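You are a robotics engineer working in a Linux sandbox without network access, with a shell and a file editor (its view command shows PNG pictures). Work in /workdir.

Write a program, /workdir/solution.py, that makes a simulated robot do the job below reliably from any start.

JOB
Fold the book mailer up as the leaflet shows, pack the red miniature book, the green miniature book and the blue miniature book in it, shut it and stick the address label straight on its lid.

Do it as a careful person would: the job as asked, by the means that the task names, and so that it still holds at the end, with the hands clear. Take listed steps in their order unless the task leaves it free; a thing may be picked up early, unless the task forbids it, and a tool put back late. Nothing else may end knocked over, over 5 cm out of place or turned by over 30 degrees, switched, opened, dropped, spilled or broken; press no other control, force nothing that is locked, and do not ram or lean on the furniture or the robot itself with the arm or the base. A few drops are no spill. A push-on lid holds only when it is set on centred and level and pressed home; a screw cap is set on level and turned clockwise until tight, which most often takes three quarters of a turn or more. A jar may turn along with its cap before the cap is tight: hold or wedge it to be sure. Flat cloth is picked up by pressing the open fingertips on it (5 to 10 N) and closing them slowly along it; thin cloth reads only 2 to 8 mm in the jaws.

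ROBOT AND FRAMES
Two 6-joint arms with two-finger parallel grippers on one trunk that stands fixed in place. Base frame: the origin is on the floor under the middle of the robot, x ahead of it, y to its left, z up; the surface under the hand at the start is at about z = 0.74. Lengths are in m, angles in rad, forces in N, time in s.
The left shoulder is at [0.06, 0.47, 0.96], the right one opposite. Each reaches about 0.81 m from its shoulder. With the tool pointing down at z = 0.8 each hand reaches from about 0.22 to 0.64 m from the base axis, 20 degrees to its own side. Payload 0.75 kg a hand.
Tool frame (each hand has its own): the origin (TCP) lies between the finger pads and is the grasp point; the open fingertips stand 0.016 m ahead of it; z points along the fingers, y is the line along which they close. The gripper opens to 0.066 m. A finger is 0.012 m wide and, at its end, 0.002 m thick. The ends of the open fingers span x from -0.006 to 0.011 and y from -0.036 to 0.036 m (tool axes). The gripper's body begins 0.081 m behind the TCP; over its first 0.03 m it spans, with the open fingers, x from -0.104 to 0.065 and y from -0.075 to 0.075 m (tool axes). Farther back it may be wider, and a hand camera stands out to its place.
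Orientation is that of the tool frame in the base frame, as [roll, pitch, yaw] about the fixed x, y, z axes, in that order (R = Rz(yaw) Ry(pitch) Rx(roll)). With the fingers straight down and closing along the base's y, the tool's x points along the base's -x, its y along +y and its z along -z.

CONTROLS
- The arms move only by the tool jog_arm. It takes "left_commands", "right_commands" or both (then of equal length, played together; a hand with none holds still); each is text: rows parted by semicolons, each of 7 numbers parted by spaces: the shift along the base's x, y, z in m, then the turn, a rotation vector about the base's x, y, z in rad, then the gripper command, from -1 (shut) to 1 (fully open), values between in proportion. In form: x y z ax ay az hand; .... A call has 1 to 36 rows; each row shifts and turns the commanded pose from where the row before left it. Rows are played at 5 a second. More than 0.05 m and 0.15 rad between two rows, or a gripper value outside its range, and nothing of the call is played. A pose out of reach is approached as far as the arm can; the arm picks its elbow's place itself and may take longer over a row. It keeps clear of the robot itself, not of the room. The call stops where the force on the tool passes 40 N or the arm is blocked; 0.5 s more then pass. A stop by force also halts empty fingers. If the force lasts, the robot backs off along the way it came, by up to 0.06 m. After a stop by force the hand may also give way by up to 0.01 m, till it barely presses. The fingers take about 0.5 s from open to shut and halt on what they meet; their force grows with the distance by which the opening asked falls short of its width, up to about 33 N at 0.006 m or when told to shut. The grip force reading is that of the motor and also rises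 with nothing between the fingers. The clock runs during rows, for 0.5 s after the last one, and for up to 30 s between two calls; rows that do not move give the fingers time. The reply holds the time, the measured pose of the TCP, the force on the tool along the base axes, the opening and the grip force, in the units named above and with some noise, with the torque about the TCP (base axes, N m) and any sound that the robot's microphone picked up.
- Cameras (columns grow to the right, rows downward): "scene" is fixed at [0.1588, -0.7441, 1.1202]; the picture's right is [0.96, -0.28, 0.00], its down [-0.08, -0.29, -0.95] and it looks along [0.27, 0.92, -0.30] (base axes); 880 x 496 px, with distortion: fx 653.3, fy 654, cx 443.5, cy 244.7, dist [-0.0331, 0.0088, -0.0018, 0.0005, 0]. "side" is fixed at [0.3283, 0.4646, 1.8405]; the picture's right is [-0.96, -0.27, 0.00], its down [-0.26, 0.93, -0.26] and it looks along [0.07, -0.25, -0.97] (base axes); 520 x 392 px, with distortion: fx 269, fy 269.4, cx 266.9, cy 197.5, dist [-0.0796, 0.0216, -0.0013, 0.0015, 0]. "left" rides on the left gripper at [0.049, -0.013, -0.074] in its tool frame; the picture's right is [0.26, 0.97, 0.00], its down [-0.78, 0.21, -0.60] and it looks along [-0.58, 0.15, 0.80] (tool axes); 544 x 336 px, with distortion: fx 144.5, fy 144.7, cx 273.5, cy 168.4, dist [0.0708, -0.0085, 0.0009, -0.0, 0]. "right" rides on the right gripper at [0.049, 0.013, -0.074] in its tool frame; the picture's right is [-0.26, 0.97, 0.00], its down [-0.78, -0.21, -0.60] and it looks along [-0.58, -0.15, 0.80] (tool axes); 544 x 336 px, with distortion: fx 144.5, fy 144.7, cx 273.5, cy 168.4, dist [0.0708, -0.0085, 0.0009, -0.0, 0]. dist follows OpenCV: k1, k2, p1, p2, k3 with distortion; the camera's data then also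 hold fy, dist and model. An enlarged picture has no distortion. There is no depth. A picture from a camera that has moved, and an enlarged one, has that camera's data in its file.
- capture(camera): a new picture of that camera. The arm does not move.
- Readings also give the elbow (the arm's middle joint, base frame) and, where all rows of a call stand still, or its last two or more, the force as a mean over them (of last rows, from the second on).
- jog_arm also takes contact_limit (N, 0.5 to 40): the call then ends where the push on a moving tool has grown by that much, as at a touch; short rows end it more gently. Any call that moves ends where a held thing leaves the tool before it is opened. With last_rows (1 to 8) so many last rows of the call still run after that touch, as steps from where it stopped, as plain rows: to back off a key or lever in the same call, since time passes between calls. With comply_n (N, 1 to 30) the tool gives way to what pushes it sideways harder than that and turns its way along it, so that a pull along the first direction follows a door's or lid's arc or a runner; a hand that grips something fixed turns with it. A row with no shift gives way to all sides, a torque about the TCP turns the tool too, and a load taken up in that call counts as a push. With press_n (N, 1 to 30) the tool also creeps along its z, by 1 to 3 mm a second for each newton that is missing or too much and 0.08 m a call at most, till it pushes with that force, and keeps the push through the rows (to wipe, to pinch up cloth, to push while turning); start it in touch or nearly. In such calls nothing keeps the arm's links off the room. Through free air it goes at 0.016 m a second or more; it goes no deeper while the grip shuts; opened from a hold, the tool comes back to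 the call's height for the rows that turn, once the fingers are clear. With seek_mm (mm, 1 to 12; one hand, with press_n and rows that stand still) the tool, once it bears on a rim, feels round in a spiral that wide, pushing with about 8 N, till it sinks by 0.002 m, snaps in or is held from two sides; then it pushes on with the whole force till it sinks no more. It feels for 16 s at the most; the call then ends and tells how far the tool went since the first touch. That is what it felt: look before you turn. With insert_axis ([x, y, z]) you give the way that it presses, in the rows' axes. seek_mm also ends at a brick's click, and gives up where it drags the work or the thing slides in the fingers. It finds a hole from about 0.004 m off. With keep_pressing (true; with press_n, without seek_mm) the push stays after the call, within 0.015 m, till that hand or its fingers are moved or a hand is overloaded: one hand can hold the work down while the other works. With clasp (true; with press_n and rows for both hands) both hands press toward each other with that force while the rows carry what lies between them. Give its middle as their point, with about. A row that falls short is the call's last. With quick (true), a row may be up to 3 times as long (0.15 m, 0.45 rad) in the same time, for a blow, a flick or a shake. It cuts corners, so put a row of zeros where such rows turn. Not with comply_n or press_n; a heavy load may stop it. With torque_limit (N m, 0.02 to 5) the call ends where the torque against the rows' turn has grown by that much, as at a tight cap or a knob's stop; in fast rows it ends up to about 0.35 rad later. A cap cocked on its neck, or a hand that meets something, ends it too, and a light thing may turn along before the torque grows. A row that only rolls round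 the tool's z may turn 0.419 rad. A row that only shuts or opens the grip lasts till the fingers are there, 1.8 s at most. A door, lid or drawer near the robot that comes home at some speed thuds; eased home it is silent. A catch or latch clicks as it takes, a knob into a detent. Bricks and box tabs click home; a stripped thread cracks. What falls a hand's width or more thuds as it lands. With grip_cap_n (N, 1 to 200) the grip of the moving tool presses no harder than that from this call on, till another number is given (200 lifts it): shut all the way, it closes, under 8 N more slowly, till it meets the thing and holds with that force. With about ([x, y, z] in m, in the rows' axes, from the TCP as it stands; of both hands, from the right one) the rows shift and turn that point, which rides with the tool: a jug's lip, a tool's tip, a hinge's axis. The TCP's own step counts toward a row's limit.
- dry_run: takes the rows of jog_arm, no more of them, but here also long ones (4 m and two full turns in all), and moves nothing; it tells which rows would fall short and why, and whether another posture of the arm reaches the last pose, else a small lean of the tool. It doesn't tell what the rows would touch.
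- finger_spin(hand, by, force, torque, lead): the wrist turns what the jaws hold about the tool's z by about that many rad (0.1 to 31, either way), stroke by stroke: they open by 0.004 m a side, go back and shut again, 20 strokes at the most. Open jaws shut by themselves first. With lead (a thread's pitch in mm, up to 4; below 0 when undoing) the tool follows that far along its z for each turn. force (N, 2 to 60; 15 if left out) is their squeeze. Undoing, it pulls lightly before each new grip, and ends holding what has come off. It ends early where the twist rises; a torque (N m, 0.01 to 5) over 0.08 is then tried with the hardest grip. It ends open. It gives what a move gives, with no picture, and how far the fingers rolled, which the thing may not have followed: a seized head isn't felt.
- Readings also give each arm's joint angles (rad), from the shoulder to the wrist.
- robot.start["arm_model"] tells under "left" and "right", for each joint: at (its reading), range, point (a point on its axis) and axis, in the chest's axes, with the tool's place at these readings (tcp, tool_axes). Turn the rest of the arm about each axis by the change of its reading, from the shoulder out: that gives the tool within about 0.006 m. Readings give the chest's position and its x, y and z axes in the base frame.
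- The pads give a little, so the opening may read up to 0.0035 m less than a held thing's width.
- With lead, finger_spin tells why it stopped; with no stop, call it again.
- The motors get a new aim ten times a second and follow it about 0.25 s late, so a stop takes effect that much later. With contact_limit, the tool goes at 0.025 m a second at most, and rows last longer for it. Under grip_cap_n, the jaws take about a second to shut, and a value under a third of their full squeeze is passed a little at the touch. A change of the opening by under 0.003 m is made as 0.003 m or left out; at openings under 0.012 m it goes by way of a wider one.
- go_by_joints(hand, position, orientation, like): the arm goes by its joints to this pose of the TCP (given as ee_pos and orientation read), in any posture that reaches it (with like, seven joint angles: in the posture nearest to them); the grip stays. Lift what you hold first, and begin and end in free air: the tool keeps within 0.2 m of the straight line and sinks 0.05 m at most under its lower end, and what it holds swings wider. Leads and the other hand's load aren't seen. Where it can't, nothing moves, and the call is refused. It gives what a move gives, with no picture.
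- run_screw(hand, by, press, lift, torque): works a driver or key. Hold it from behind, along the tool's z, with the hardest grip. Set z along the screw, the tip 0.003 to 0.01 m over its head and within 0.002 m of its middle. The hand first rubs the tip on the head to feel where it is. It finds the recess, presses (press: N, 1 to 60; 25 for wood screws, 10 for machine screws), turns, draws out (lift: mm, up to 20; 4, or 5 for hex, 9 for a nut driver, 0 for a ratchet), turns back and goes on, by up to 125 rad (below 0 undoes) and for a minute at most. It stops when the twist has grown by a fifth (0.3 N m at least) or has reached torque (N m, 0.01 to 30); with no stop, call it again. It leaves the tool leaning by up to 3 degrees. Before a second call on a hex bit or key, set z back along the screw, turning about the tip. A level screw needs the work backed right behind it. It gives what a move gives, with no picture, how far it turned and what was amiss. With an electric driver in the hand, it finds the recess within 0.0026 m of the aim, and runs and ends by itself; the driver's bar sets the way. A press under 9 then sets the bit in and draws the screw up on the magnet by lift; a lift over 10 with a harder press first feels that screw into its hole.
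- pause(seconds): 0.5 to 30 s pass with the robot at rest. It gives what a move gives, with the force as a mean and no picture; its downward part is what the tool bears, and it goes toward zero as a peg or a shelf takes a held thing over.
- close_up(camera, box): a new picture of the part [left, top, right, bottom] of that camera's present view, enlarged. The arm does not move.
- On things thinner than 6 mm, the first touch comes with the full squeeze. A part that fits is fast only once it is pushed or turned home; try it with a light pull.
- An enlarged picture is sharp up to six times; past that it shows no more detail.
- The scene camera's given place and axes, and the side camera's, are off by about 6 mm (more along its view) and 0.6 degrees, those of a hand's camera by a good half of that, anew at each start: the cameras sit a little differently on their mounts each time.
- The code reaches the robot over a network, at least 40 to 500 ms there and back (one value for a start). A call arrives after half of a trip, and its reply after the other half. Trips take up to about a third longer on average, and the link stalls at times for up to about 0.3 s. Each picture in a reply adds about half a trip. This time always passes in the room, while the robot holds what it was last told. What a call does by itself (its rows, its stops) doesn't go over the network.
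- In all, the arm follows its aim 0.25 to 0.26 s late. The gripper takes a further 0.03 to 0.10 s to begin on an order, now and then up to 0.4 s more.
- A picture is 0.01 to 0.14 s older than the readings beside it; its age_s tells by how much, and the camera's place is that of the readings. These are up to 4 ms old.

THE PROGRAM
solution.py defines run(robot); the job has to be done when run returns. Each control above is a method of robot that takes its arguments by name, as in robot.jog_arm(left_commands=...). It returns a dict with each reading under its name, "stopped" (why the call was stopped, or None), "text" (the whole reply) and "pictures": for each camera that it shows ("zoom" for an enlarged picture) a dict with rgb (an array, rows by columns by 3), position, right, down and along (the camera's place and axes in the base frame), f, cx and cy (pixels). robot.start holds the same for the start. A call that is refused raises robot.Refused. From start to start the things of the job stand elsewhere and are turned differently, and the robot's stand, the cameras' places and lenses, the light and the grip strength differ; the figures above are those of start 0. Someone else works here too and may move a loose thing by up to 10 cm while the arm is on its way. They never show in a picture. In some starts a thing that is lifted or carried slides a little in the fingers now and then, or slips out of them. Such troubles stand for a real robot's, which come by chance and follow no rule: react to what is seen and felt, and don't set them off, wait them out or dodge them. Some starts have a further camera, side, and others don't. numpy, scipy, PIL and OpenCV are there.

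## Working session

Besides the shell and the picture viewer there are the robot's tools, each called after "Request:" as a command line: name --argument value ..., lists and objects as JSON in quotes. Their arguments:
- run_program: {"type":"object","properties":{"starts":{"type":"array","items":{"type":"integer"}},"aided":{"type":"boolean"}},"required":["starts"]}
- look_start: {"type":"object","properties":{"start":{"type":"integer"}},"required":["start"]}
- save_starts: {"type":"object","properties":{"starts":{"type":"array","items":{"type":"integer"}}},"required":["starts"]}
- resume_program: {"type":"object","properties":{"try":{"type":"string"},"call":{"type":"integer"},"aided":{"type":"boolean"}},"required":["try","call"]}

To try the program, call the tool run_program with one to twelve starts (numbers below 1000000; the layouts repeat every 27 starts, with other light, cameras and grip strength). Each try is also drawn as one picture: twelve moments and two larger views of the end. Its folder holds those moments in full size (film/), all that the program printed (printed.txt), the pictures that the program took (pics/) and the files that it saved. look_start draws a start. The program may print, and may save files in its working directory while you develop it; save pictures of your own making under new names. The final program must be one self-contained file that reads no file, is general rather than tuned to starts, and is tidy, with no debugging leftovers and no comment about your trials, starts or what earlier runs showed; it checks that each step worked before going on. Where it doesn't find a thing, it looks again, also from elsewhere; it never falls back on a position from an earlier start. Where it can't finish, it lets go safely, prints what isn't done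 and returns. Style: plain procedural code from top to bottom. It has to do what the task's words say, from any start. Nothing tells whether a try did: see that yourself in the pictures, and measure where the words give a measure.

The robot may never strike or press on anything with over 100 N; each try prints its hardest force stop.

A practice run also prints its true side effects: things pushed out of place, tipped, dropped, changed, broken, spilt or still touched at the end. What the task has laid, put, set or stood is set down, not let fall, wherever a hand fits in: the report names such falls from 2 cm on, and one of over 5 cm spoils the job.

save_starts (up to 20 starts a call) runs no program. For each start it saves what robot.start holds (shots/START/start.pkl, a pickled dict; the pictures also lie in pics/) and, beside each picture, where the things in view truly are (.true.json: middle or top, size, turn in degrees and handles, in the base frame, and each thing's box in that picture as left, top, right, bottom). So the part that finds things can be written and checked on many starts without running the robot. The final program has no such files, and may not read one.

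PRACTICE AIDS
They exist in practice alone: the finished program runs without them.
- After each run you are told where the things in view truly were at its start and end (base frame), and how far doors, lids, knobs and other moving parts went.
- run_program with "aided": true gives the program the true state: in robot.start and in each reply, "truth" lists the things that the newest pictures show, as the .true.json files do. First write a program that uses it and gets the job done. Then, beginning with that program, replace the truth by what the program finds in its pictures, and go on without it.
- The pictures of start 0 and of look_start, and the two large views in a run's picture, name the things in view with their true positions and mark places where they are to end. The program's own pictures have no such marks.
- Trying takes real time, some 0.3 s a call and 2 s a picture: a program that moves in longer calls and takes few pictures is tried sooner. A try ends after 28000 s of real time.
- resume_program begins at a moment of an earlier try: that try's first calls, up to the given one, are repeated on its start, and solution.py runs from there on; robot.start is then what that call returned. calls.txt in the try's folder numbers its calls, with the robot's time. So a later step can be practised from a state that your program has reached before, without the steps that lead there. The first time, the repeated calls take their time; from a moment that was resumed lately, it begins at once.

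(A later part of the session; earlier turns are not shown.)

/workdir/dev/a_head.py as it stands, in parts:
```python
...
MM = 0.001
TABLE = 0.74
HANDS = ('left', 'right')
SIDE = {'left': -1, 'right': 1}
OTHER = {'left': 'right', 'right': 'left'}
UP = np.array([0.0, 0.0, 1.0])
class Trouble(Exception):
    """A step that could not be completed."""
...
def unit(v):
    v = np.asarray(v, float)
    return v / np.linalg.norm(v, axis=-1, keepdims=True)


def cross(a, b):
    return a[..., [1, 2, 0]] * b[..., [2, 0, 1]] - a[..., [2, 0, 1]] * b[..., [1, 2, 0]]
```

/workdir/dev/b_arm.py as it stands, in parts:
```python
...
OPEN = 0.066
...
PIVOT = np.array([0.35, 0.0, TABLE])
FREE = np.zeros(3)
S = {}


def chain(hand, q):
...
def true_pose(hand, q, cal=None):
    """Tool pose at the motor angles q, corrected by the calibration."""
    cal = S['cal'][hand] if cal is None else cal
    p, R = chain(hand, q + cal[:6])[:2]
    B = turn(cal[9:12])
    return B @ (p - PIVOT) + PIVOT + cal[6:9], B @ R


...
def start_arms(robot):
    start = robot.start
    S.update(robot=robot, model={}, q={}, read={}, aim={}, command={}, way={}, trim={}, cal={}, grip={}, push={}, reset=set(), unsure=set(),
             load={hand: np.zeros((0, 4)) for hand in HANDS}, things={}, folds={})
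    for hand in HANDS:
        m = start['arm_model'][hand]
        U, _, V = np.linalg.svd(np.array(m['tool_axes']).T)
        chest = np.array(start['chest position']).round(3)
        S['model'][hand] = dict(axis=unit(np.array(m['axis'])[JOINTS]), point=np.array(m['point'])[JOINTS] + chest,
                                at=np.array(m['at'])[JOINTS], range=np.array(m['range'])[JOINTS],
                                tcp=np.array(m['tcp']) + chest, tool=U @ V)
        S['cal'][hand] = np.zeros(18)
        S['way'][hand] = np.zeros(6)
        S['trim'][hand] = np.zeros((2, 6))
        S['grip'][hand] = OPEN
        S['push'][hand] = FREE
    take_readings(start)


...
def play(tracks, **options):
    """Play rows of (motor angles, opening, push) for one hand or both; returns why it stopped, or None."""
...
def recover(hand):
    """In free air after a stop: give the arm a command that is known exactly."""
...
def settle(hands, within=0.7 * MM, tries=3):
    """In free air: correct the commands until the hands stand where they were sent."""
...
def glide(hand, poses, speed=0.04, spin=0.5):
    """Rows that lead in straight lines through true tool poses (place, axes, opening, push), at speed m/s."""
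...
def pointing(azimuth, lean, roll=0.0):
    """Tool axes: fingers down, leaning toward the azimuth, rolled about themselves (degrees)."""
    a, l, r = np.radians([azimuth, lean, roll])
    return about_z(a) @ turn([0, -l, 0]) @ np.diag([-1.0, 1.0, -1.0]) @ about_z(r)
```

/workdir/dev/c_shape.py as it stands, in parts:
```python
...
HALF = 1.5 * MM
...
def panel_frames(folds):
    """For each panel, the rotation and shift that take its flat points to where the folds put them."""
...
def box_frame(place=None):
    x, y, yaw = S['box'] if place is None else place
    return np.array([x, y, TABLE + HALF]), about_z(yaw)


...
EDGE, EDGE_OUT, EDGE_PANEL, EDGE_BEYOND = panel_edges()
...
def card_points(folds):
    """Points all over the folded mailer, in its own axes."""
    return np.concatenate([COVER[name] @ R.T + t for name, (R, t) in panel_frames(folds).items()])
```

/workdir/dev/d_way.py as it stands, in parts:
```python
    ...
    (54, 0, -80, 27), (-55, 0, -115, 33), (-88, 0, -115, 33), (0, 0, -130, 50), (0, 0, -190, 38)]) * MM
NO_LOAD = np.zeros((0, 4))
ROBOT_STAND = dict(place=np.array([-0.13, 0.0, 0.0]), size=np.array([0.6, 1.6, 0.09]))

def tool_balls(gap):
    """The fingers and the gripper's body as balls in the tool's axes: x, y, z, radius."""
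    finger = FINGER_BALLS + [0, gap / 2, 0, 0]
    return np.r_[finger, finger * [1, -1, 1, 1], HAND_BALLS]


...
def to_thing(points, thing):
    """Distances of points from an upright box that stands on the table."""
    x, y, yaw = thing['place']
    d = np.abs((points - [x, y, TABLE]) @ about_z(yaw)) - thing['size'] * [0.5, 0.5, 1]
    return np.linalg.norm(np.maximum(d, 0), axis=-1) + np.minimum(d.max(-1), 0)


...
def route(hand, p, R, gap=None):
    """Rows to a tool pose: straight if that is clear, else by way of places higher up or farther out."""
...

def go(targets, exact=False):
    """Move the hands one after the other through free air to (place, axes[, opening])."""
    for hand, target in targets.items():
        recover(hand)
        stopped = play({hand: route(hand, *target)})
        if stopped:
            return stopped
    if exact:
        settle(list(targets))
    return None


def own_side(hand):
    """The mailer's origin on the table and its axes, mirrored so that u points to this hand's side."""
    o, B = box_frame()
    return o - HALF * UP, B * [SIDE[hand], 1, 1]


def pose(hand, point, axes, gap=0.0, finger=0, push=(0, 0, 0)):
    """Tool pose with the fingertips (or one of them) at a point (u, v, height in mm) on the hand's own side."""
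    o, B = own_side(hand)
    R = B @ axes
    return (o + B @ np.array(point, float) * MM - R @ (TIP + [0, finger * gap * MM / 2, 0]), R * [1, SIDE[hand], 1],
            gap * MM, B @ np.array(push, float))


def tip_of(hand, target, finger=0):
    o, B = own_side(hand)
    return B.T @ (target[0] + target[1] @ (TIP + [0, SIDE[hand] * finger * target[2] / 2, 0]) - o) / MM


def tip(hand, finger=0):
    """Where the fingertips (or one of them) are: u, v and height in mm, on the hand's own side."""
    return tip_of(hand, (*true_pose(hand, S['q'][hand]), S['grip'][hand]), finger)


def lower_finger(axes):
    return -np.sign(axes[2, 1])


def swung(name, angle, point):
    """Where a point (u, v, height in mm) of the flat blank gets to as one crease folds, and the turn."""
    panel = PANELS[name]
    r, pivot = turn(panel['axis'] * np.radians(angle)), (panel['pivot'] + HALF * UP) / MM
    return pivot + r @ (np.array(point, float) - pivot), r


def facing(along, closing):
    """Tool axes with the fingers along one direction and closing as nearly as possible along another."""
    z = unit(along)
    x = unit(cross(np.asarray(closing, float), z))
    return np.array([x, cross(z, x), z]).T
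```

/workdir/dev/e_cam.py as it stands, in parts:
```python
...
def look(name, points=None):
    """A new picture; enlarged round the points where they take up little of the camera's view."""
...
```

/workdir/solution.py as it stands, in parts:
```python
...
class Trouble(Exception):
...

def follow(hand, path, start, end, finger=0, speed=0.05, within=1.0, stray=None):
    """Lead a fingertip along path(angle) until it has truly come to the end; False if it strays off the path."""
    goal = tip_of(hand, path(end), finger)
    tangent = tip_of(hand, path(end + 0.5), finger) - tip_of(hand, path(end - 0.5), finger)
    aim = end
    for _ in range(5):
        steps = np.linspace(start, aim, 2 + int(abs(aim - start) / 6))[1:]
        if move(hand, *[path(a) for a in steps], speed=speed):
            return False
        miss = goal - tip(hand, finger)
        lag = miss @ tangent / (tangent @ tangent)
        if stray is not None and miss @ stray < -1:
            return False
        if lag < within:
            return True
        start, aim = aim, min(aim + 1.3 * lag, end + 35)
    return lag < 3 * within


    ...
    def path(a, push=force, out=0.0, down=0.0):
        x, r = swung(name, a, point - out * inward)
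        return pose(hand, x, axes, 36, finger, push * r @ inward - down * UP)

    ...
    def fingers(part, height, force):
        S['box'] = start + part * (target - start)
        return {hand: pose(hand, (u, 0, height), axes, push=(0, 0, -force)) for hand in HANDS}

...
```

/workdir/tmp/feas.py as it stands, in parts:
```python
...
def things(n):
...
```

```bash
cd /workdir
python3 - <<'E'
s=open('/workdir/dev/d_way.py').read()
a=s.index('def go(targets')
s=s[:a]+'''def go(targets, exact=False):
    """Move the hands one after the other through free air to (place, axes[, opening])."""
    for hand, target in targets.items():
        recover(hand)
        stopped = play({hand: route(hand, *target[:3])})
        if stopped:
            raise Trouble(stopped)
    if exact:
        settle(list(targets))


def move(hand, *poses, **pace):
    """Lead a hand in straight lines through poses."""
    stopped = play({hand: glide(hand, poses, **pace)})
    if stopped:
        raise Trouble(stopped)


def jaws(hand):
    return S['reply'][hand + '_finger_gap'] / MM


def limit_grip(hand, force):
    if S['cap'][hand] != force:
        play({hand: [(S['aim'][hand], S['grip'][hand], S['push'][hand])]}, grip_cap_n=force)
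        S['cap'][hand] = force


def drawn_back(target, by):
    """A pose drawn back along the fingers by so many mm."""
    return target[0] - by * MM * target[1][:, 2], target[1], target[2], FREE


def aimed(hand):
    return (*true_pose(hand, S['aim'][hand]), S['grip'][hand], FREE)


def withdraw(hand, by):
    move(hand, drawn_back(aimed(hand), by), speed=0.12)


def unload(*hands, rise=18):
    """Take the push off the fingertips, then lift them straight up."""
    rows = {}
    for hand in hands:
        p, R, gap, _ = aimed(hand)
        p = np.r_[true_pose(hand, S['q'][hand])[0][:2], p[2]]
        rows[hand] = glide(hand, [(p + height * MM * UP, R, gap, FREE) for height in (0, 4, rise)], 0.1)
    play(rows)


def let_go(hand, gap=36, by=60):
    """Take the push off, open the fingers and draw them back."""
    p, R, grip, _ = aimed(hand)
    move(hand, (p, R, grip, FREE), *[(p, R, gap * MM, FREE)] * 3)
    S['pinch'].pop(hand, None)
    withdraw(hand, by)


# ---------------------------------------------------------------- poses on the mailer
# Steps are written for the right hand, in mm from the middle of the base, and mirrored for the left.


def own_side(hand, place=None):
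    """The mailer's origin on the table and its axes, mirrored so that u points to this hand's side."""
    o, B = box_frame(place)
    return o - HALF * UP, B * [SIDE[hand], 1, 1]


def pose(hand, point, axes, gap=0.0, finger=0, push=(0, 0, 0), place=None):
    """Tool pose with the fingertips (or one of them) at a point (u, v, height) on the hand's own side."""
    o, B = own_side(hand, place)
'''+s[s.index("    R = B @ axes\n    return (o + B"):]+'''

def follow(hand, path, start, end, finger=0, speed=0.05, within=1.0, stray=None):
    """Lead a fingertip along path(angle) until it has truly come to the end; False if it does not."""
    goal = tip_of(hand, path(end), finger)
    tangent = tip_of(hand, path(end + 0.5), finger) - tip_of(hand, path(end - 0.5), finger)
    aim = end
    for _ in range(5):
        move(hand, *[path(a) for a in np.linspace(start, aim, 2 + int(abs(aim - start) / 6))[1:]], speed=speed)
        miss = goal - tip(hand, finger)
        lag = miss @ tangent / (tangent @ tangent)
        if stray is not None and miss @ stray < -1:
            return False
        if lag < within:
            return True
        start, aim = aim, min(aim + 1.3 * lag, end + 35)
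    return lag < 3 * within
'''
open('/workdir/dev/d_way.py','w').write(s)
s=open('/workdir/dev/b_arm.py').read()
s=s.replace('''    S.update(robot=robot, model={}, q={}, read={}, aim={}, command={}, way={}, trim={}, cal={}, grip={}, push={}, reset=set(), unsure=set(),
             load={hand: np.zeros((0, 4)) for hand in HANDS}, things={}, folds={})''','''    S.update(robot=robot, model={}, q={}, read={}, aim={}, command={}, way={}, trim={}, cal={}, grip={}, cap={}, push={},
             load={}, pinch={}, reset=set(), unsure=set())''')
s=s.replace('''        S['grip'][hand] = OPEN
        S['push'][hand] = FREE
''','''        S['grip'][hand], S['cap'][hand], S['push'][hand], S['load'][hand] = OPEN, FULL_GRIP, FREE, NO_LOAD
''')
s=s.replace("FREE = np.zeros(3)\n","FREE = np.zeros(3)\nFULL_GRIP = 200\nNO_LOAD = np.zeros((0, 4))\n")
open('/workdir/dev/b_arm.py','w').write(s)
s=open('/workdir/dev/d_way.py').read().replace("NO_LOAD = np.zeros((0, 4))\n","")
open('/workdir/dev/d_way.py','w').write(s)
E
cat > dev/i_place.py <<'E'


# ---------------------------------------------------------------- keeping track of the mailer and making room for a step

PLACES = np.stack(np.meshgrid(np.arange(0.29, 0.445, 0.01), np.arange(-0.12, 0.245, 0.01),
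                              np.radians(np.arange(-125, -54, 5))), -1).reshape(-1, 3)
AMPLE = 18 * MM
SLIDING = pointing(160, 15)


def fold(name):
    return S['folds'].get(name, 0.0)


def expect(folds):
    S['folds'] = {**S['folds'], **folds}


def distance(a, b):
    """How far the mailer's parts travel between two places."""
    return np.linalg.norm((a - b)[..., :2], axis=-1) + 0.13 * np.abs((a - b)[..., 2])


def locate(*loose):
    """Look at the mailer with the hands' cameras; the named creases may stand anywhere. Returns how far it has moved."""
    o, B = box_frame()
    around = (np.r_[card_points(S['folds']), card_points({}) * 0.6] * 1.15) @ B.T + o
    pics = [look(hand, around) for hand in HANDS]
    before = S['box']
    S['box'], S['folds'] = estimate(pics, loose)
    return distance(before, S['box'])


def confirm(*loose):
    """Look again just before touching the mailer."""
    if locate(*loose) > 20 * MM:
        raise Trouble('the mailer has been moved')


def parked(hand, place=None):
    return pose(hand, (200, -20, 170), pointing(180, 35, 0), 66, place=place)


def park(*hands):
    """Wait beside the mailer, looking at it, out of the other hand's way."""
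    for hand in hands:
        if hand in S['pinch']:
            let_go(hand)
        if np.linalg.norm(parked(hand)[0] - aimed(hand)[0]) > 25 * MM or S['grip'][hand] < OPEN / 2:
            go({hand: parked(hand)})


def ease(hand, p, R):
    """How far tool poses lie within the arm's reach and the wrist's range, as a length."""
    wrist = p - 0.2 * R[..., 2] - S['model'][hand]['point'][1]
    span = np.linalg.norm(wrist, axis=-1)
    rise = np.arcsin(wrist[..., 2] / span) + np.arccos(np.clip((0.306 ** 2 + span ** 2 - 0.3 ** 2) / (0.612 * span), -1, 1))
    forearm = unit(wrist - 0.306 * (np.cos(rise)[..., None] * unit(wrist * [1, 1, 0]) + np.sin(rise)[..., None] * UP))
    bend = np.degrees(np.arccos((forearm * R[..., 2]).sum(-1)))
    twist = np.degrees(np.arccos(np.clip((unit(cross(forearm, R[..., 2])) * R[..., 1]).sum(-1), -1, 1)))
    return np.min([0.59 - span, (np.degrees(rise) - 10.7) * 4 * MM, (bend - 12) * 2 * MM, (172 - twist) * 2 * MM], 0)


def at_places(points, places):
    """Points given in the mailer's axes, for each place of the mailer."""
    B = Rotation.from_euler('z', places[:, 2:]).as_matrix()
    return points @ B.transpose(0, 2, 1) + np.c_[places[:, :2], np.full(len(places), TABLE + HALF)][:, None]


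def thinned(points, cell):
    return points[np.unique((points / cell).round(), axis=0, return_index=True)[1]]


def hands_room(stances, places):
    """For each place of the mailer, the least room that the hands have in the stances (hand, pose) on it."""
    o, B = box_frame()
    room, low = np.full(len(places), np.inf), []
    for hand, (p, R, gap, _) in stances:
        frame = at_places(np.r_[[p - o], p - o + R.T] @ B, places)
        room = np.minimum(room, ease(hand, frame[:, 0], (frame[:, 1:] - frame[:, :1]).transpose(0, 2, 1)))
        low += [[*(p - o + R @ ball[:3]) @ B, ball[3]] for ball in tool_balls(gap)]
    low = thinned(np.array([ball for ball in low if ball[2] - ball[3] < 0.11]), 12 * MM)
    within = room > -AMPLE
    middles = at_places(low[:, :3], places[within])
    gaps = [to_thing(middles, ROBOT_STAND) - 12 * MM] + [to_thing(middles, thing) for thing in S['things'].values()]
    room[within] = np.minimum(room[within], (np.min(gaps, 0) - low[:, 3]).min(1))
    return room


def card_room(places):
    """For each place of the mailer, its distance from the other things."""
    frames = panel_frames(S['folds']).values()
    edges = np.concatenate([EDGE[EDGE_PANEL == k] @ R.T + t for k, (R, t) in enumerate(frames)])
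    points = at_places(thinned(edges[edges[:, 2] < 0.1], 20 * MM), places)
    return np.min([to_thing(points, thing).min(1) for thing in [ROBOT_STAND, *S['things'].values()]], 0)


def on_front(hand, u, height=34, force=0, gap=0, v=-51.5, place=None):
    """The pose that pinches the front wall."""
    return pose(hand, (u, v, height), facing(pointing(180, 25)[:, 2], (0, 1, 0)), gap, push=(0, 0, -force), place=place)


def pinch_stances(hand, u):
    return [(hand, on_front(hand, u, 85, 0, 44)), (hand, on_front(hand, u, gap=44))]


def steady_front(hand, u):
    """Pinch the front wall upright and press the mailer onto the table with it."""
    if S['pinch'].get(hand) == u:
        return
    park(OTHER[hand])
    if hand in S['pinch']:
        let_go(hand)

    def over(height):
        return on_front(hand, u, height, 0, 44, swung('front', fold('front'), (0, -114, 0))[0][1])

    go({hand: over(90)}, True)
    confirm('front')
    move(hand, over(85), over(55), on_front(hand, u, gap=44), speed=0.08)
    move(hand, *[on_front(hand, u, gap=gap) for gap in (25, 8, 0, 0, 0)], on_front(hand, u, force=10))
    if jaws(hand) < 1.2:
        raise Trouble('the front wall is not between the fingers')
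    S['pinch'][hand] = u
    expect({'front': 90})


def carry(hand, u, target):
    """Draw the mailer to another place by its pinched front wall."""
    start, idle = S['box'], OTHER[hand]
    steady_front(hand, u)
    go({idle: parked(idle, max(start, target, key=lambda place: -SIDE[idle] * place[1]))})
    move(hand, *[on_front(hand, u, 37, place=start + part * (target - start)) for part in np.linspace(0, 1, 6)],
         on_front(hand, u, place=target), on_front(hand, u, force=10, place=target), speed=0.08)
    S['box'] = target
    park(idle)


def on_flap(hand, height, force=0, place=None):
    return pose(hand, (135, 0, height), SLIDING, push=(0, 0, -force), place=place)


def slide(target):
    """Slide the open mailer over the table with a fingertip on either side flap."""
    def together(*stages):
        if play({hand: glide(hand, [on_flap(hand, *stage) for stage in stages]) for hand in HANDS}):
            raise Trouble('the mailer does not slide')

    go({hand: on_flap(hand, 20 + fold('base')) for hand in HANDS}, True)
    confirm()
    start = S['box']
    far = distance(start, target)
    together((20, 0), (5, 0), (3.5, 6))
    together(*[(3.5, 6, start + part * (target - start)) for part in np.linspace(0, 1 + 6 * MM / max(far, 0.02), 2 + int(far / 0.007))[1:]])
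    S['box'] = target
    expect({'base': 0})
    unload(*HANDS, rise=30)


def best_place(stances, moving):
    """The place with most room for the stances that is near, square and free to go to: its merit, room and the place."""
    places = np.r_[[S['box']], PLACES[PLACES[:, 0] > S['nearest']]]
    room = hands_room(stances, places)
    room[1:] = np.minimum(room[1:], hands_room(moving, places[1:]) + AMPLE / 2)
    chosen = np.r_[0, 1 + np.argsort(-room[1:])[:2500]]
    places, clear = places[chosen], card_room(places[chosen])
    room = np.minimum(room[chosen], clear)
    merit = np.minimum(room, AMPLE) - 0.025 * distance(places, S['box']) - 0.015 * np.abs(places[:, 2] + np.pi / 2)
    merit[0] += 7 * MM
    for k in np.argsort(-merit):
        if card_room(places[0] + np.linspace(0, 1, 8)[:, None] * (places[k] - places[0])).min() >= min(clear[0], 8 * MM) - MM:
            return merit[k], room[k], places[k] if k else None


def bring(stances, hands, u=52):
    """Move the mailer to where one of the hands has room for a step with stances(hand); returns that hand."""
    for _ in range(4):
        plans = []
        for hand in hands:
            movers = [OTHER[hand], hand] if fold('front') > 60 else [None]
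            movers.sort(key=lambda mover: mover and hands_room(pinch_stances(mover, u), S['box'][None])[0] < 0)
            moving = pinch_stances(movers[0], u) if movers[0] else [(each, on_flap(each, 4)) for each in HANDS]
            plans.append((*best_place(stances(hand), moving), hand, movers[0]))
        _, room, target, hand, mover = max(plans, key=lambda plan: plan[0])
        print('   plan', stances.__name__, hand, '%.0f' % (room / MM), None if target is None else (target * [1000, 1000, 57.3]).round())  # DEV
        if target is None:
            break
        carry(mover, u, target) if mover else slide(target)
        locate('base')
    return hand
E
cat > dev/j_fold.py <<'E'


# ---------------------------------------------------------------- the front and back walls

ON_LID, ON_BASE = pointing(140, 20, 20), pointing(130, 22, -40)
AT_EDGE, UNDER = pointing(172, 14, 90), pointing(180, 55, 90)
LOWER = lower_finger(UNDER)
TIPPING, BEHIND_FRONT, ON_FLAP = pointing(188, 28, 85), pointing(94, 39, -90), pointing(180, 8, 170)


def hold(hand, u, v, axes, brace=(0, 0), gap=0):
    """Press the mailer onto the table with the fingertips."""
    move(hand, pose(hand, (u, v, 6), axes, gap), pose(hand, (u, v, 3.5), axes, gap, push=(0, 0, -3)), speed=0.06)
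    for force in (18, 13, 8):
        if not play({hand: glide(hand, [pose(hand, (u, v, 3.5), axes, gap, push=(*brace, -force))])}):
            break
    expect({'base': 0})


def at_wing(hand, angle, push=0.0, out=0.0, down=0.0, above=0.0):
    """The pose with a fingertip against the edge of the wing, as that rises."""
    x, r = swung('right wing', angle, (146 + out, 174, above))
    return pose(hand, x, AT_EDGE, 36, LOWER, -push * r[:, 0] - down * UP)


def under_wing(hand, u, height):
    return pose(hand, (u, 180, height), UNDER, 66, LOWER)


def under_lid(hand, angle):
    x, r = swung('back', angle, (86, 180, 0))
    return pose(hand, x, facing(pointing(180, 55 + 15 * min(1, angle / 45))[:, 2], -LOWER * r[:, 2]), 66, LOWER)


def back_stances(hand):
    holder = OTHER[hand]
    return [(holder, pose(holder, (75, 170, 3), ON_LID)), (holder, pose(holder, (20, -10, 3), ON_BASE))] + [
        (hand, target) for target in (at_wing(hand, 0, out=7), under_wing(hand, 154, 2), under_lid(hand, 5), under_lid(hand, 45),
                                      under_lid(hand, 92), drawn_back(under_lid(hand, 45), 75))]


def lift_wing(hand):
    """Bend the flat wing up a little by friction: a fingertip on the table presses on its edge, then rises with it."""
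    holder, wing = OTHER[hand], hand + ' wing'
    go({holder: pose(holder, (75, 170, 20), ON_LID), hand: at_wing(hand, 0, out=9, above=12)}, True)
    confirm()
    move(holder, pose(holder, (75, 170, 15), ON_LID))
    hold(holder, 75, 170, ON_LID, brace=(-3, 0))
    for force in (9, 11, 13):
        locate()
        move(hand, at_wing(hand, 0, out=4, above=3), at_wing(hand, 0, 0, 3, 2), at_wing(hand, 0, 3, 0, 3), at_wing(hand, 0, force, 0, 2), speed=0.02)
        follow(hand, lambda angle: at_wing(hand, angle, force), 0, 23, LOWER, speed=0.02, stray=np.array([-1 / 7, 0, 0]))
        move(hand, at_wing(hand, 12, 4), at_wing(hand, 8, out=8), at_wing(hand, 0, out=12, above=12), speed=0.03)
        expect({wing: 9})
        locate(wing)
        if fold(wing) > 6.5:
            return unload(holder)
    raise Trouble('the wing does not lift')


def raise_back():
    """Get a finger under the lid by its wing and swing lid and back wall up."""
    hand = bring(back_stances, [hand for hand in HANDS if fold(hand + ' wing') > 6.5] or HANDS)
    holder = OTHER[hand]
    if fold(hand + ' wing') < 6.5:
        lift_wing(hand)
    go({hand: under_wing(hand, 158, 12), holder: pose(holder, (20, -10, 20), ON_BASE)}, True)
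    hold(holder, 20, -10, ON_BASE)
    confirm()
    move(hand, under_wing(hand, 151, 4), under_wing(hand, 148, 2), under_wing(hand, 136, 2), speed=0.02)
    move(hand, under_wing(hand, 86, 3))
    move(hand, *[under_lid(hand, angle) for angle in (*np.linspace(5, 92, 12), 75, 60, 45)], speed=0.08)
    expect({'back': 35})
    withdraw(hand, 75)
    unload(holder, rise=40)
    park(*HANDS)
    locate('back', 'base')


def on_back(hand, angle):
    return pose(hand, swung('back', angle, (65, 92, 4))[0], TIPPING)


def behind_front(hand, v, height):
    return pose(hand, (30, v, height), BEHIND_FRONT, 66, 1)


def under_front(hand, angle):
    return behind_front(hand, *swung('front', angle, (0, -102, 0))[0][1:])


def round_lid(hand, angle, u=78, wider=0):
    """The pose that has the lid between the fingers, from the side."""
    x = swung('back', angle, (u, 145, max(0, u - 92) * 0.12 - wider / 2))[0]
    r = swung('back', min(angle, 142), x)[1]
    return pose(hand, x, facing(pointing(180, np.interp(angle, [90, 140], [54, 38]))[:, 2], r[:, 2]),
                np.interp(angle, [110, 140], [14, 22]) + wider, -1)


def crease_stances(hand):
    holder = OTHER[hand]
    return [(holder, pose(holder, (195, 0, height), ON_FLAP, 60)) for height in (3, 90)] + [
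        (hand, round_lid(hand, *x)) for x in [(42, 165, 36), (34,), (90,), (125,), (160,), (76, 165, 26)]]


def front_stances(hand):
    holder = OTHER[hand]
    return crease_stances(holder) + [
        (holder, target) for target in (on_back(holder, 69), on_back(holder, 15), pose(holder, (55, 0, 3), TIPPING))] + [
        (hand, target) for target in (behind_front(hand, -116, 80), behind_front(hand, -92, 4), under_front(hand, 100), under_front(hand, 155))]


def raise_front():
    """Tip the base up by pressing the back wall down, set it down with a finger under the front wall, and crease that."""
    hand = bring(front_stances, HANDS)
    holder, back = OTHER[hand], fold('back')
    go({holder: on_back(holder, back + 35 - fold('base')), hand: behind_front(hand, -116, 80 + fold('base'))}, True)
    confirm('base')
    if fold('front') < 30:
        if fold('base') < 10:
            move(holder, *[on_back(holder, angle) for angle in np.linspace(back + 5, back - 19, 4)], speed=0.06)
        move(hand, behind_front(hand, -112, 35), behind_front(hand, -100, 10), behind_front(hand, -92, 4), speed=0.08)
        move(holder, on_back(holder, back + 5), speed=0.08)
    else:
        move(hand, behind_front(hand, -122, 30), under_front(hand, 20), speed=0.08)
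    move(holder, pose(holder, (55, 12, 50), TIPPING), pose(holder, (55, 0, 30), TIPPING), speed=0.08)
    hold(holder, 55, 0, TIPPING)
    expect({'front': max(15, fold('front'))})
    locate()
    follow(hand, lambda angle: under_front(hand, angle), 30, 100, 1, speed=0.06, within=5)
    move(hand, *[under_front(hand, angle) for angle in (80, 60, 48)], speed=0.08)
    unload(holder, rise=10)
    hold(holder, 55, 33, TIPPING)
    follow(hand, lambda angle: under_front(hand, angle), 50, 148, 1, speed=0.06)
    move(hand, *[under_front(hand, angle) for angle in (120, 100, 80, 60)], behind_front(hand, -115, 80), speed=0.1)
    expect({'front': 83, 'left front ear': -12, 'right front ear': -12})
    go({hand: pose(hand, (150, -70, 110), pointing(140, 20, 0), 60)})
    locate('front')
    if fold('front') > 65:
        crease_back(holder)
    else:
        unload(holder, rise=90)
        park(*HANDS)


def crease_back(hand=None):
    """Take the lid between the fingers and fold the back wall well past upright; the hand, if named, now holds the base down."""
    holding = hand is not None
    if not holding:
        hand = bring(crease_stances, HANDS)
        park(*HANDS)
    holder = OTHER[hand]
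    go({holder: pose(holder, (195, 0, 90), ON_FLAP, 60)})
    hold(holder, 195, 0, ON_FLAP, gap=60)
    if holding:
        unload(hand, rise=90)
    go({hand: pose(hand, (170, 40, 110), pointing(180, 40, 90), 50)})
    go({hand: round_lid(hand, fold('back') + 8, 165, 36)}, True)
    confirm('back')
    back = fold('back')
    move(hand, round_lid(hand, back, 155, 36), round_lid(hand, back, 78, 36), round_lid(hand, back), speed=0.08)
    follow(hand, lambda angle: round_lid(hand, angle), back, 152, -1, speed=0.08)
    move(hand, *[round_lid(hand, angle) for angle in np.linspace(135, 78, 8)], round_lid(hand, 76, 78, 26), round_lid(hand, 76, 165, 26), speed=0.1)
    expect({'back': 80, 'lid': 5, hand + ' wing': -15, 'left back ear': -13, 'right back ear': -13})
    unload(holder, rise=60)
    park(*HANDS)
    locate('back', 'front', hand + ' wing')
E
cat > dev/k_side.py <<'E'


# ---------------------------------------------------------------- the ears and the side walls

OUTER = lower_finger(pointing(180, 30, 90))
INNER = -lower_finger(pointing(180, 10, -90))


def round_flap(hand, way, crease, height, u, out, gap):
    """The pose with one fingertip so far along from a flap's crease and so far out from the mailer's middle."""
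    lean = np.interp(u, [-10, 38], [58 + 2 * way, 48])
    return pose(hand, (crease + u, way * out, height), facing(pointing(180, lean)[:, 2], (0, -1, 0)), gap, way)


def flap_path(hand, way, wall, crease, height, length):
    """Poses that come up to an upright flap, sweep it round its crease, pinch it flat on its wall, and let go."""
    def at(u, out, gap, above=0):
        return round_flap(hand, way, crease, height + above, u, out, gap)

    radius = length - 13
    sweep = [at(4 + radius * np.cos(np.radians(a)), wall - radius * np.sin(np.radians(a)), np.interp(a, [0, 80], [30, 66]))
             for a in range(0, 121, 15)]
    pinch = [at(-14, 25, 36)] + [at(-14, min(49.5, 54 - gap), gap) for gap in (20, 10, 0, 0, 0)]
    release = [at(-12, 52.5 - gap, gap) for gap in (20, 40, length + 9, length + 9)]
    return at(length + 21, wall + 35, 30, 35), [at(length - 9, wall + 33, 30)] + sweep, pinch, release + [drawn_back(release[-1], 85)]


def pinch_flap(hand, path):
    go({hand: path()[0]}, True)
    confirm()
    start, sweep, pinch, release = path()
    move(hand, start, *sweep, speed=0.08)
    move(hand, *pinch, speed=0.06)
    move(hand, *release, speed=0.08)


def path_stances(hand, path):
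    start, sweep, pinch, release = path
    return [(hand, target) for target in (start, *sweep[::3], pinch[-1], release[-1])]


def ear_path(hand, wall):
    return flap_path(hand, 1 if wall == 'back' else -1, swung('back', fold(wall), (0, 86, 0))[0][1], 100, 35, 47)


def on_inner(raised, bend, d):
    """Place (u, height) on the outside of the inner wall, d mm from its crease."""
    R, t = panel_frames({'right outer': raised, 'right top': min(bend, 90), 'right inner': max(0, bend - 90)})['right inner']
    return (R @ [173.1 + d, 0, -2] + t / MM + 1.5 * UP)[[0, 2]]


def under_flap(hand, u, height, lean=30):
    return pose(hand, (u, -28, height), pointing(180, lean, 90), 66, OUTER)


def raise_stances(hand):
    return pinch_stances(OTHER[hand], 52) + [(hand, under_flap(hand, *x)) for x in [
        (248, 90), (248, 5), (216, 5), on_inner(50, 0, 36), (*on_inner(90, 75, 36), 45), (175, 125)]]


def ear_stances(hand):
    return raise_stances(hand) + path_stances(hand, ear_path(hand, 'back')) + path_stances(hand, ear_path(hand, 'front'))


def fold_ear(hand, wall):
    """Fold an ear of the front or back wall in."""
    ear = '%s %s ear' % (hand, wall)
    bring(ear_stances, [hand])
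    steady_front(OTHER[hand], 52)
    pinch_flap(hand, lambda: ear_path(hand, wall))
    expect({ear: 100, wall: max(fold(wall), 84)})
    park(hand)
    locate(ear, 'back')


def raise_flap(hand):
    """Lift the mailer to get a finger under a side flap, stand that up and break its upper crease."""
    holder = OTHER[hand]
    bring(raise_stances, [hand])
    steady_front(holder, 52)
    go({hand: under_flap(hand, 248, 90)})
    confirm()
    move(holder, on_front(holder, 52), on_front(holder, 52, 60, v=-48.5), speed=0.06)
    move(hand, *[under_flap(hand, *x) for x in [(248, 10), (240, 5), (216, 5)]], speed=0.08)
    move(holder, on_front(holder, 52), on_front(holder, 52, force=10), speed=0.06)
    move(hand, *[under_flap(hand, *on_inner(a, 0, np.interp(a, [10, 40], [42, 36]))) for a in range(10, 91, 10)],
         *[under_flap(hand, *on_inner(90, bend, 36), 30 + bend / 5) for bend in (20, 40, 60, 75)], speed=0.08)
    move(hand, *[under_flap(hand, *x) for x in [(*on_inner(90, 40, 40), 33), (140, 112), (175, 125)]], speed=0.1)
    expect({hand + ' outer': 50, hand + ' top': 35})
    park(hand)
    locate(hand + ' outer')


def astride(hand, height, gap, force=0, u=100, lean=0.5):
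    """The pose that takes a side wall between the fingers."""
    return pose(hand, (u, -22, height), pointing(180, lean, -90), gap, push=(0, 0, -force))


def behind_flap(hand, u, height, lean, gap):
    return pose(hand, (u, -22, height), pointing(180, lean, -90 + np.interp(u, [70, 190], [0, 15]) * (height > 70)), gap, INNER)


def rolling(hand, bend, d):
    """The pose with one finger on the inner wall as it is rolled down, and the other backing the outer wall."""
    lean = np.interp(bend, [60, 110, 145], [20, 16, -3])
    u, height = on_inner(90, bend, d)
    return behind_flap(hand, u, height, lean, max(13, (np.interp(bend, [80, 120], [116, 105]) - u) / np.cos(np.radians(lean))))


def round_back(hand, u, v, height, lean, gap):
    return pose(hand, (u, v, height), facing(pointing(180, lean)[:, 2], (0, -1, 0)), gap)


def way_to_back(hand):
    v = swung('back', fold('back'), (0, 100, 0))[0][1]
    return [round_back(hand, *x, 56) for x in [(154, v + 5, 76, 38), (112, v + 3, 62, 47), (86, v, 40, 58)]]


def wall_closed(hand):
    return fold(hand + ' outer') > 80 and fold(hand + ' top') + fold(hand + ' inner') > 160


def roll_stances(hand):
    holder = OTHER[hand]
    steadying = [] if wall_closed(holder) else way_to_back(holder)
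    return pinch_stances(holder, 52) + [(holder, target) for target in steadying] + [(hand, target) for target in (
        behind_flap(hand, 185, 140, 8, 10), behind_flap(hand, 185, 88, 8, 10), rolling(hand, 60, 20), rolling(hand, 158, 46),
        astride(hand, 6, 0), astride(hand, 17, 0, lean=-3), astride(hand, 118, 26))]


def steady_back(hand):
    """Pinch the back wall upright, reaching in over its ear; returns the way out."""
    way_in, v = way_to_back(hand), swung('back', fold('back'), (0, 100, 0))[0][1]
    go({hand: pose(hand, (170, 0, 120), pointing(180, 30, 0), 56)})
    go({hand: way_in[0]}, True)
    move(hand, *way_in[1:], speed=0.08)
    move(hand, *[round_back(hand, 86, np.interp(gap, [20, 50], [48, v]), 40, 58, gap) for gap in (35, 20, 8, 0, 0, 0)])
    expect({'back': 90})
    return [round_back(hand, 86, 51.5, 40, 58, 56)] * 3 + way_in[1::-1]


def squeeze_wall(hand):
    """Squeeze the side wall shut low down; rolling the hand meanwhile lifts the tab along the floor to its slot."""
    for _ in range(4):
        middle = 104.5 - jaws(hand) / 2
        limit_grip(hand, 8)
        move(hand, *[astride(hand, 17, 0, 6, middle, -3)] * 3, astride(hand, 17, 0, 0, middle, -3))
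        middle = 104.5 - jaws(hand) / 2
        limit_grip(hand, FULL_GRIP)
        move(hand, *[astride(hand, 17 + 2 * f, 0, 0, middle + f * (100 - middle), -3 + 10 * f) for f in (0.2, 0.4, 0.6, 0.8, 1, 1, 1)])
        print('   squeezed %.1f' % jaws(hand))  # DEV
        if jaws(hand) < 11:
            break
    move(hand, *[astride(hand, 19, 0)] * 3)


def roll_flap(hand):
    """Roll the inner wall down over the ears, stroke its tab into the slot and press the wall home from above."""
    holder = OTHER[hand]
    first = not wall_closed(holder)
    bring(roll_stances, [hand])
    steady_front(holder, 52)
    go({hand: behind_flap(hand, 185, 140, 8, 10)})
    confirm()
    move(hand, behind_flap(hand, 185, 88, 8, 10), behind_flap(hand, 140, 88, 10, 20), rolling(hand, 35, 20), speed=0.08)
    move(hand, *[rolling(hand, *x) for x in [(60, 20), (85, 26), (108, 36), (125, 44), (140, 48), (150, 48), (158, 46)]], speed=0.04)
    expect({hand + ' ' + name: 90 for name in ('outer', 'top', 'inner', 'back ear', 'front ear')})
    squeeze_wall(hand)
    if first:
        let_go(holder)
    limit_grip(hand, 8)
    if first:
        way_out = steady_back(holder)
    move(hand, astride(hand, 19, 0, 6), astride(hand, 6, 0, 10), speed=0.02)
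    limit_grip(hand, FULL_GRIP)
    move(hand, *[astride(hand, 12, 26)] * 3, astride(hand, 78, 26), speed=0.1)
    move(hand, *[astride(hand, 78, 1, u=98.5)] * 2, astride(hand, 68, 1, u=98.5), astride(hand, 65, 1, 18, 98.5), speed=0.06)
    unload(hand, rise=40)
    if first:
        move(holder, *way_out, speed=0.08)
    expect({'back': 90, 'lid': 0})
    park(*HANDS)
    locate(hand + ' outer', 'back', 'front')
E
```

```text
(no output)
```

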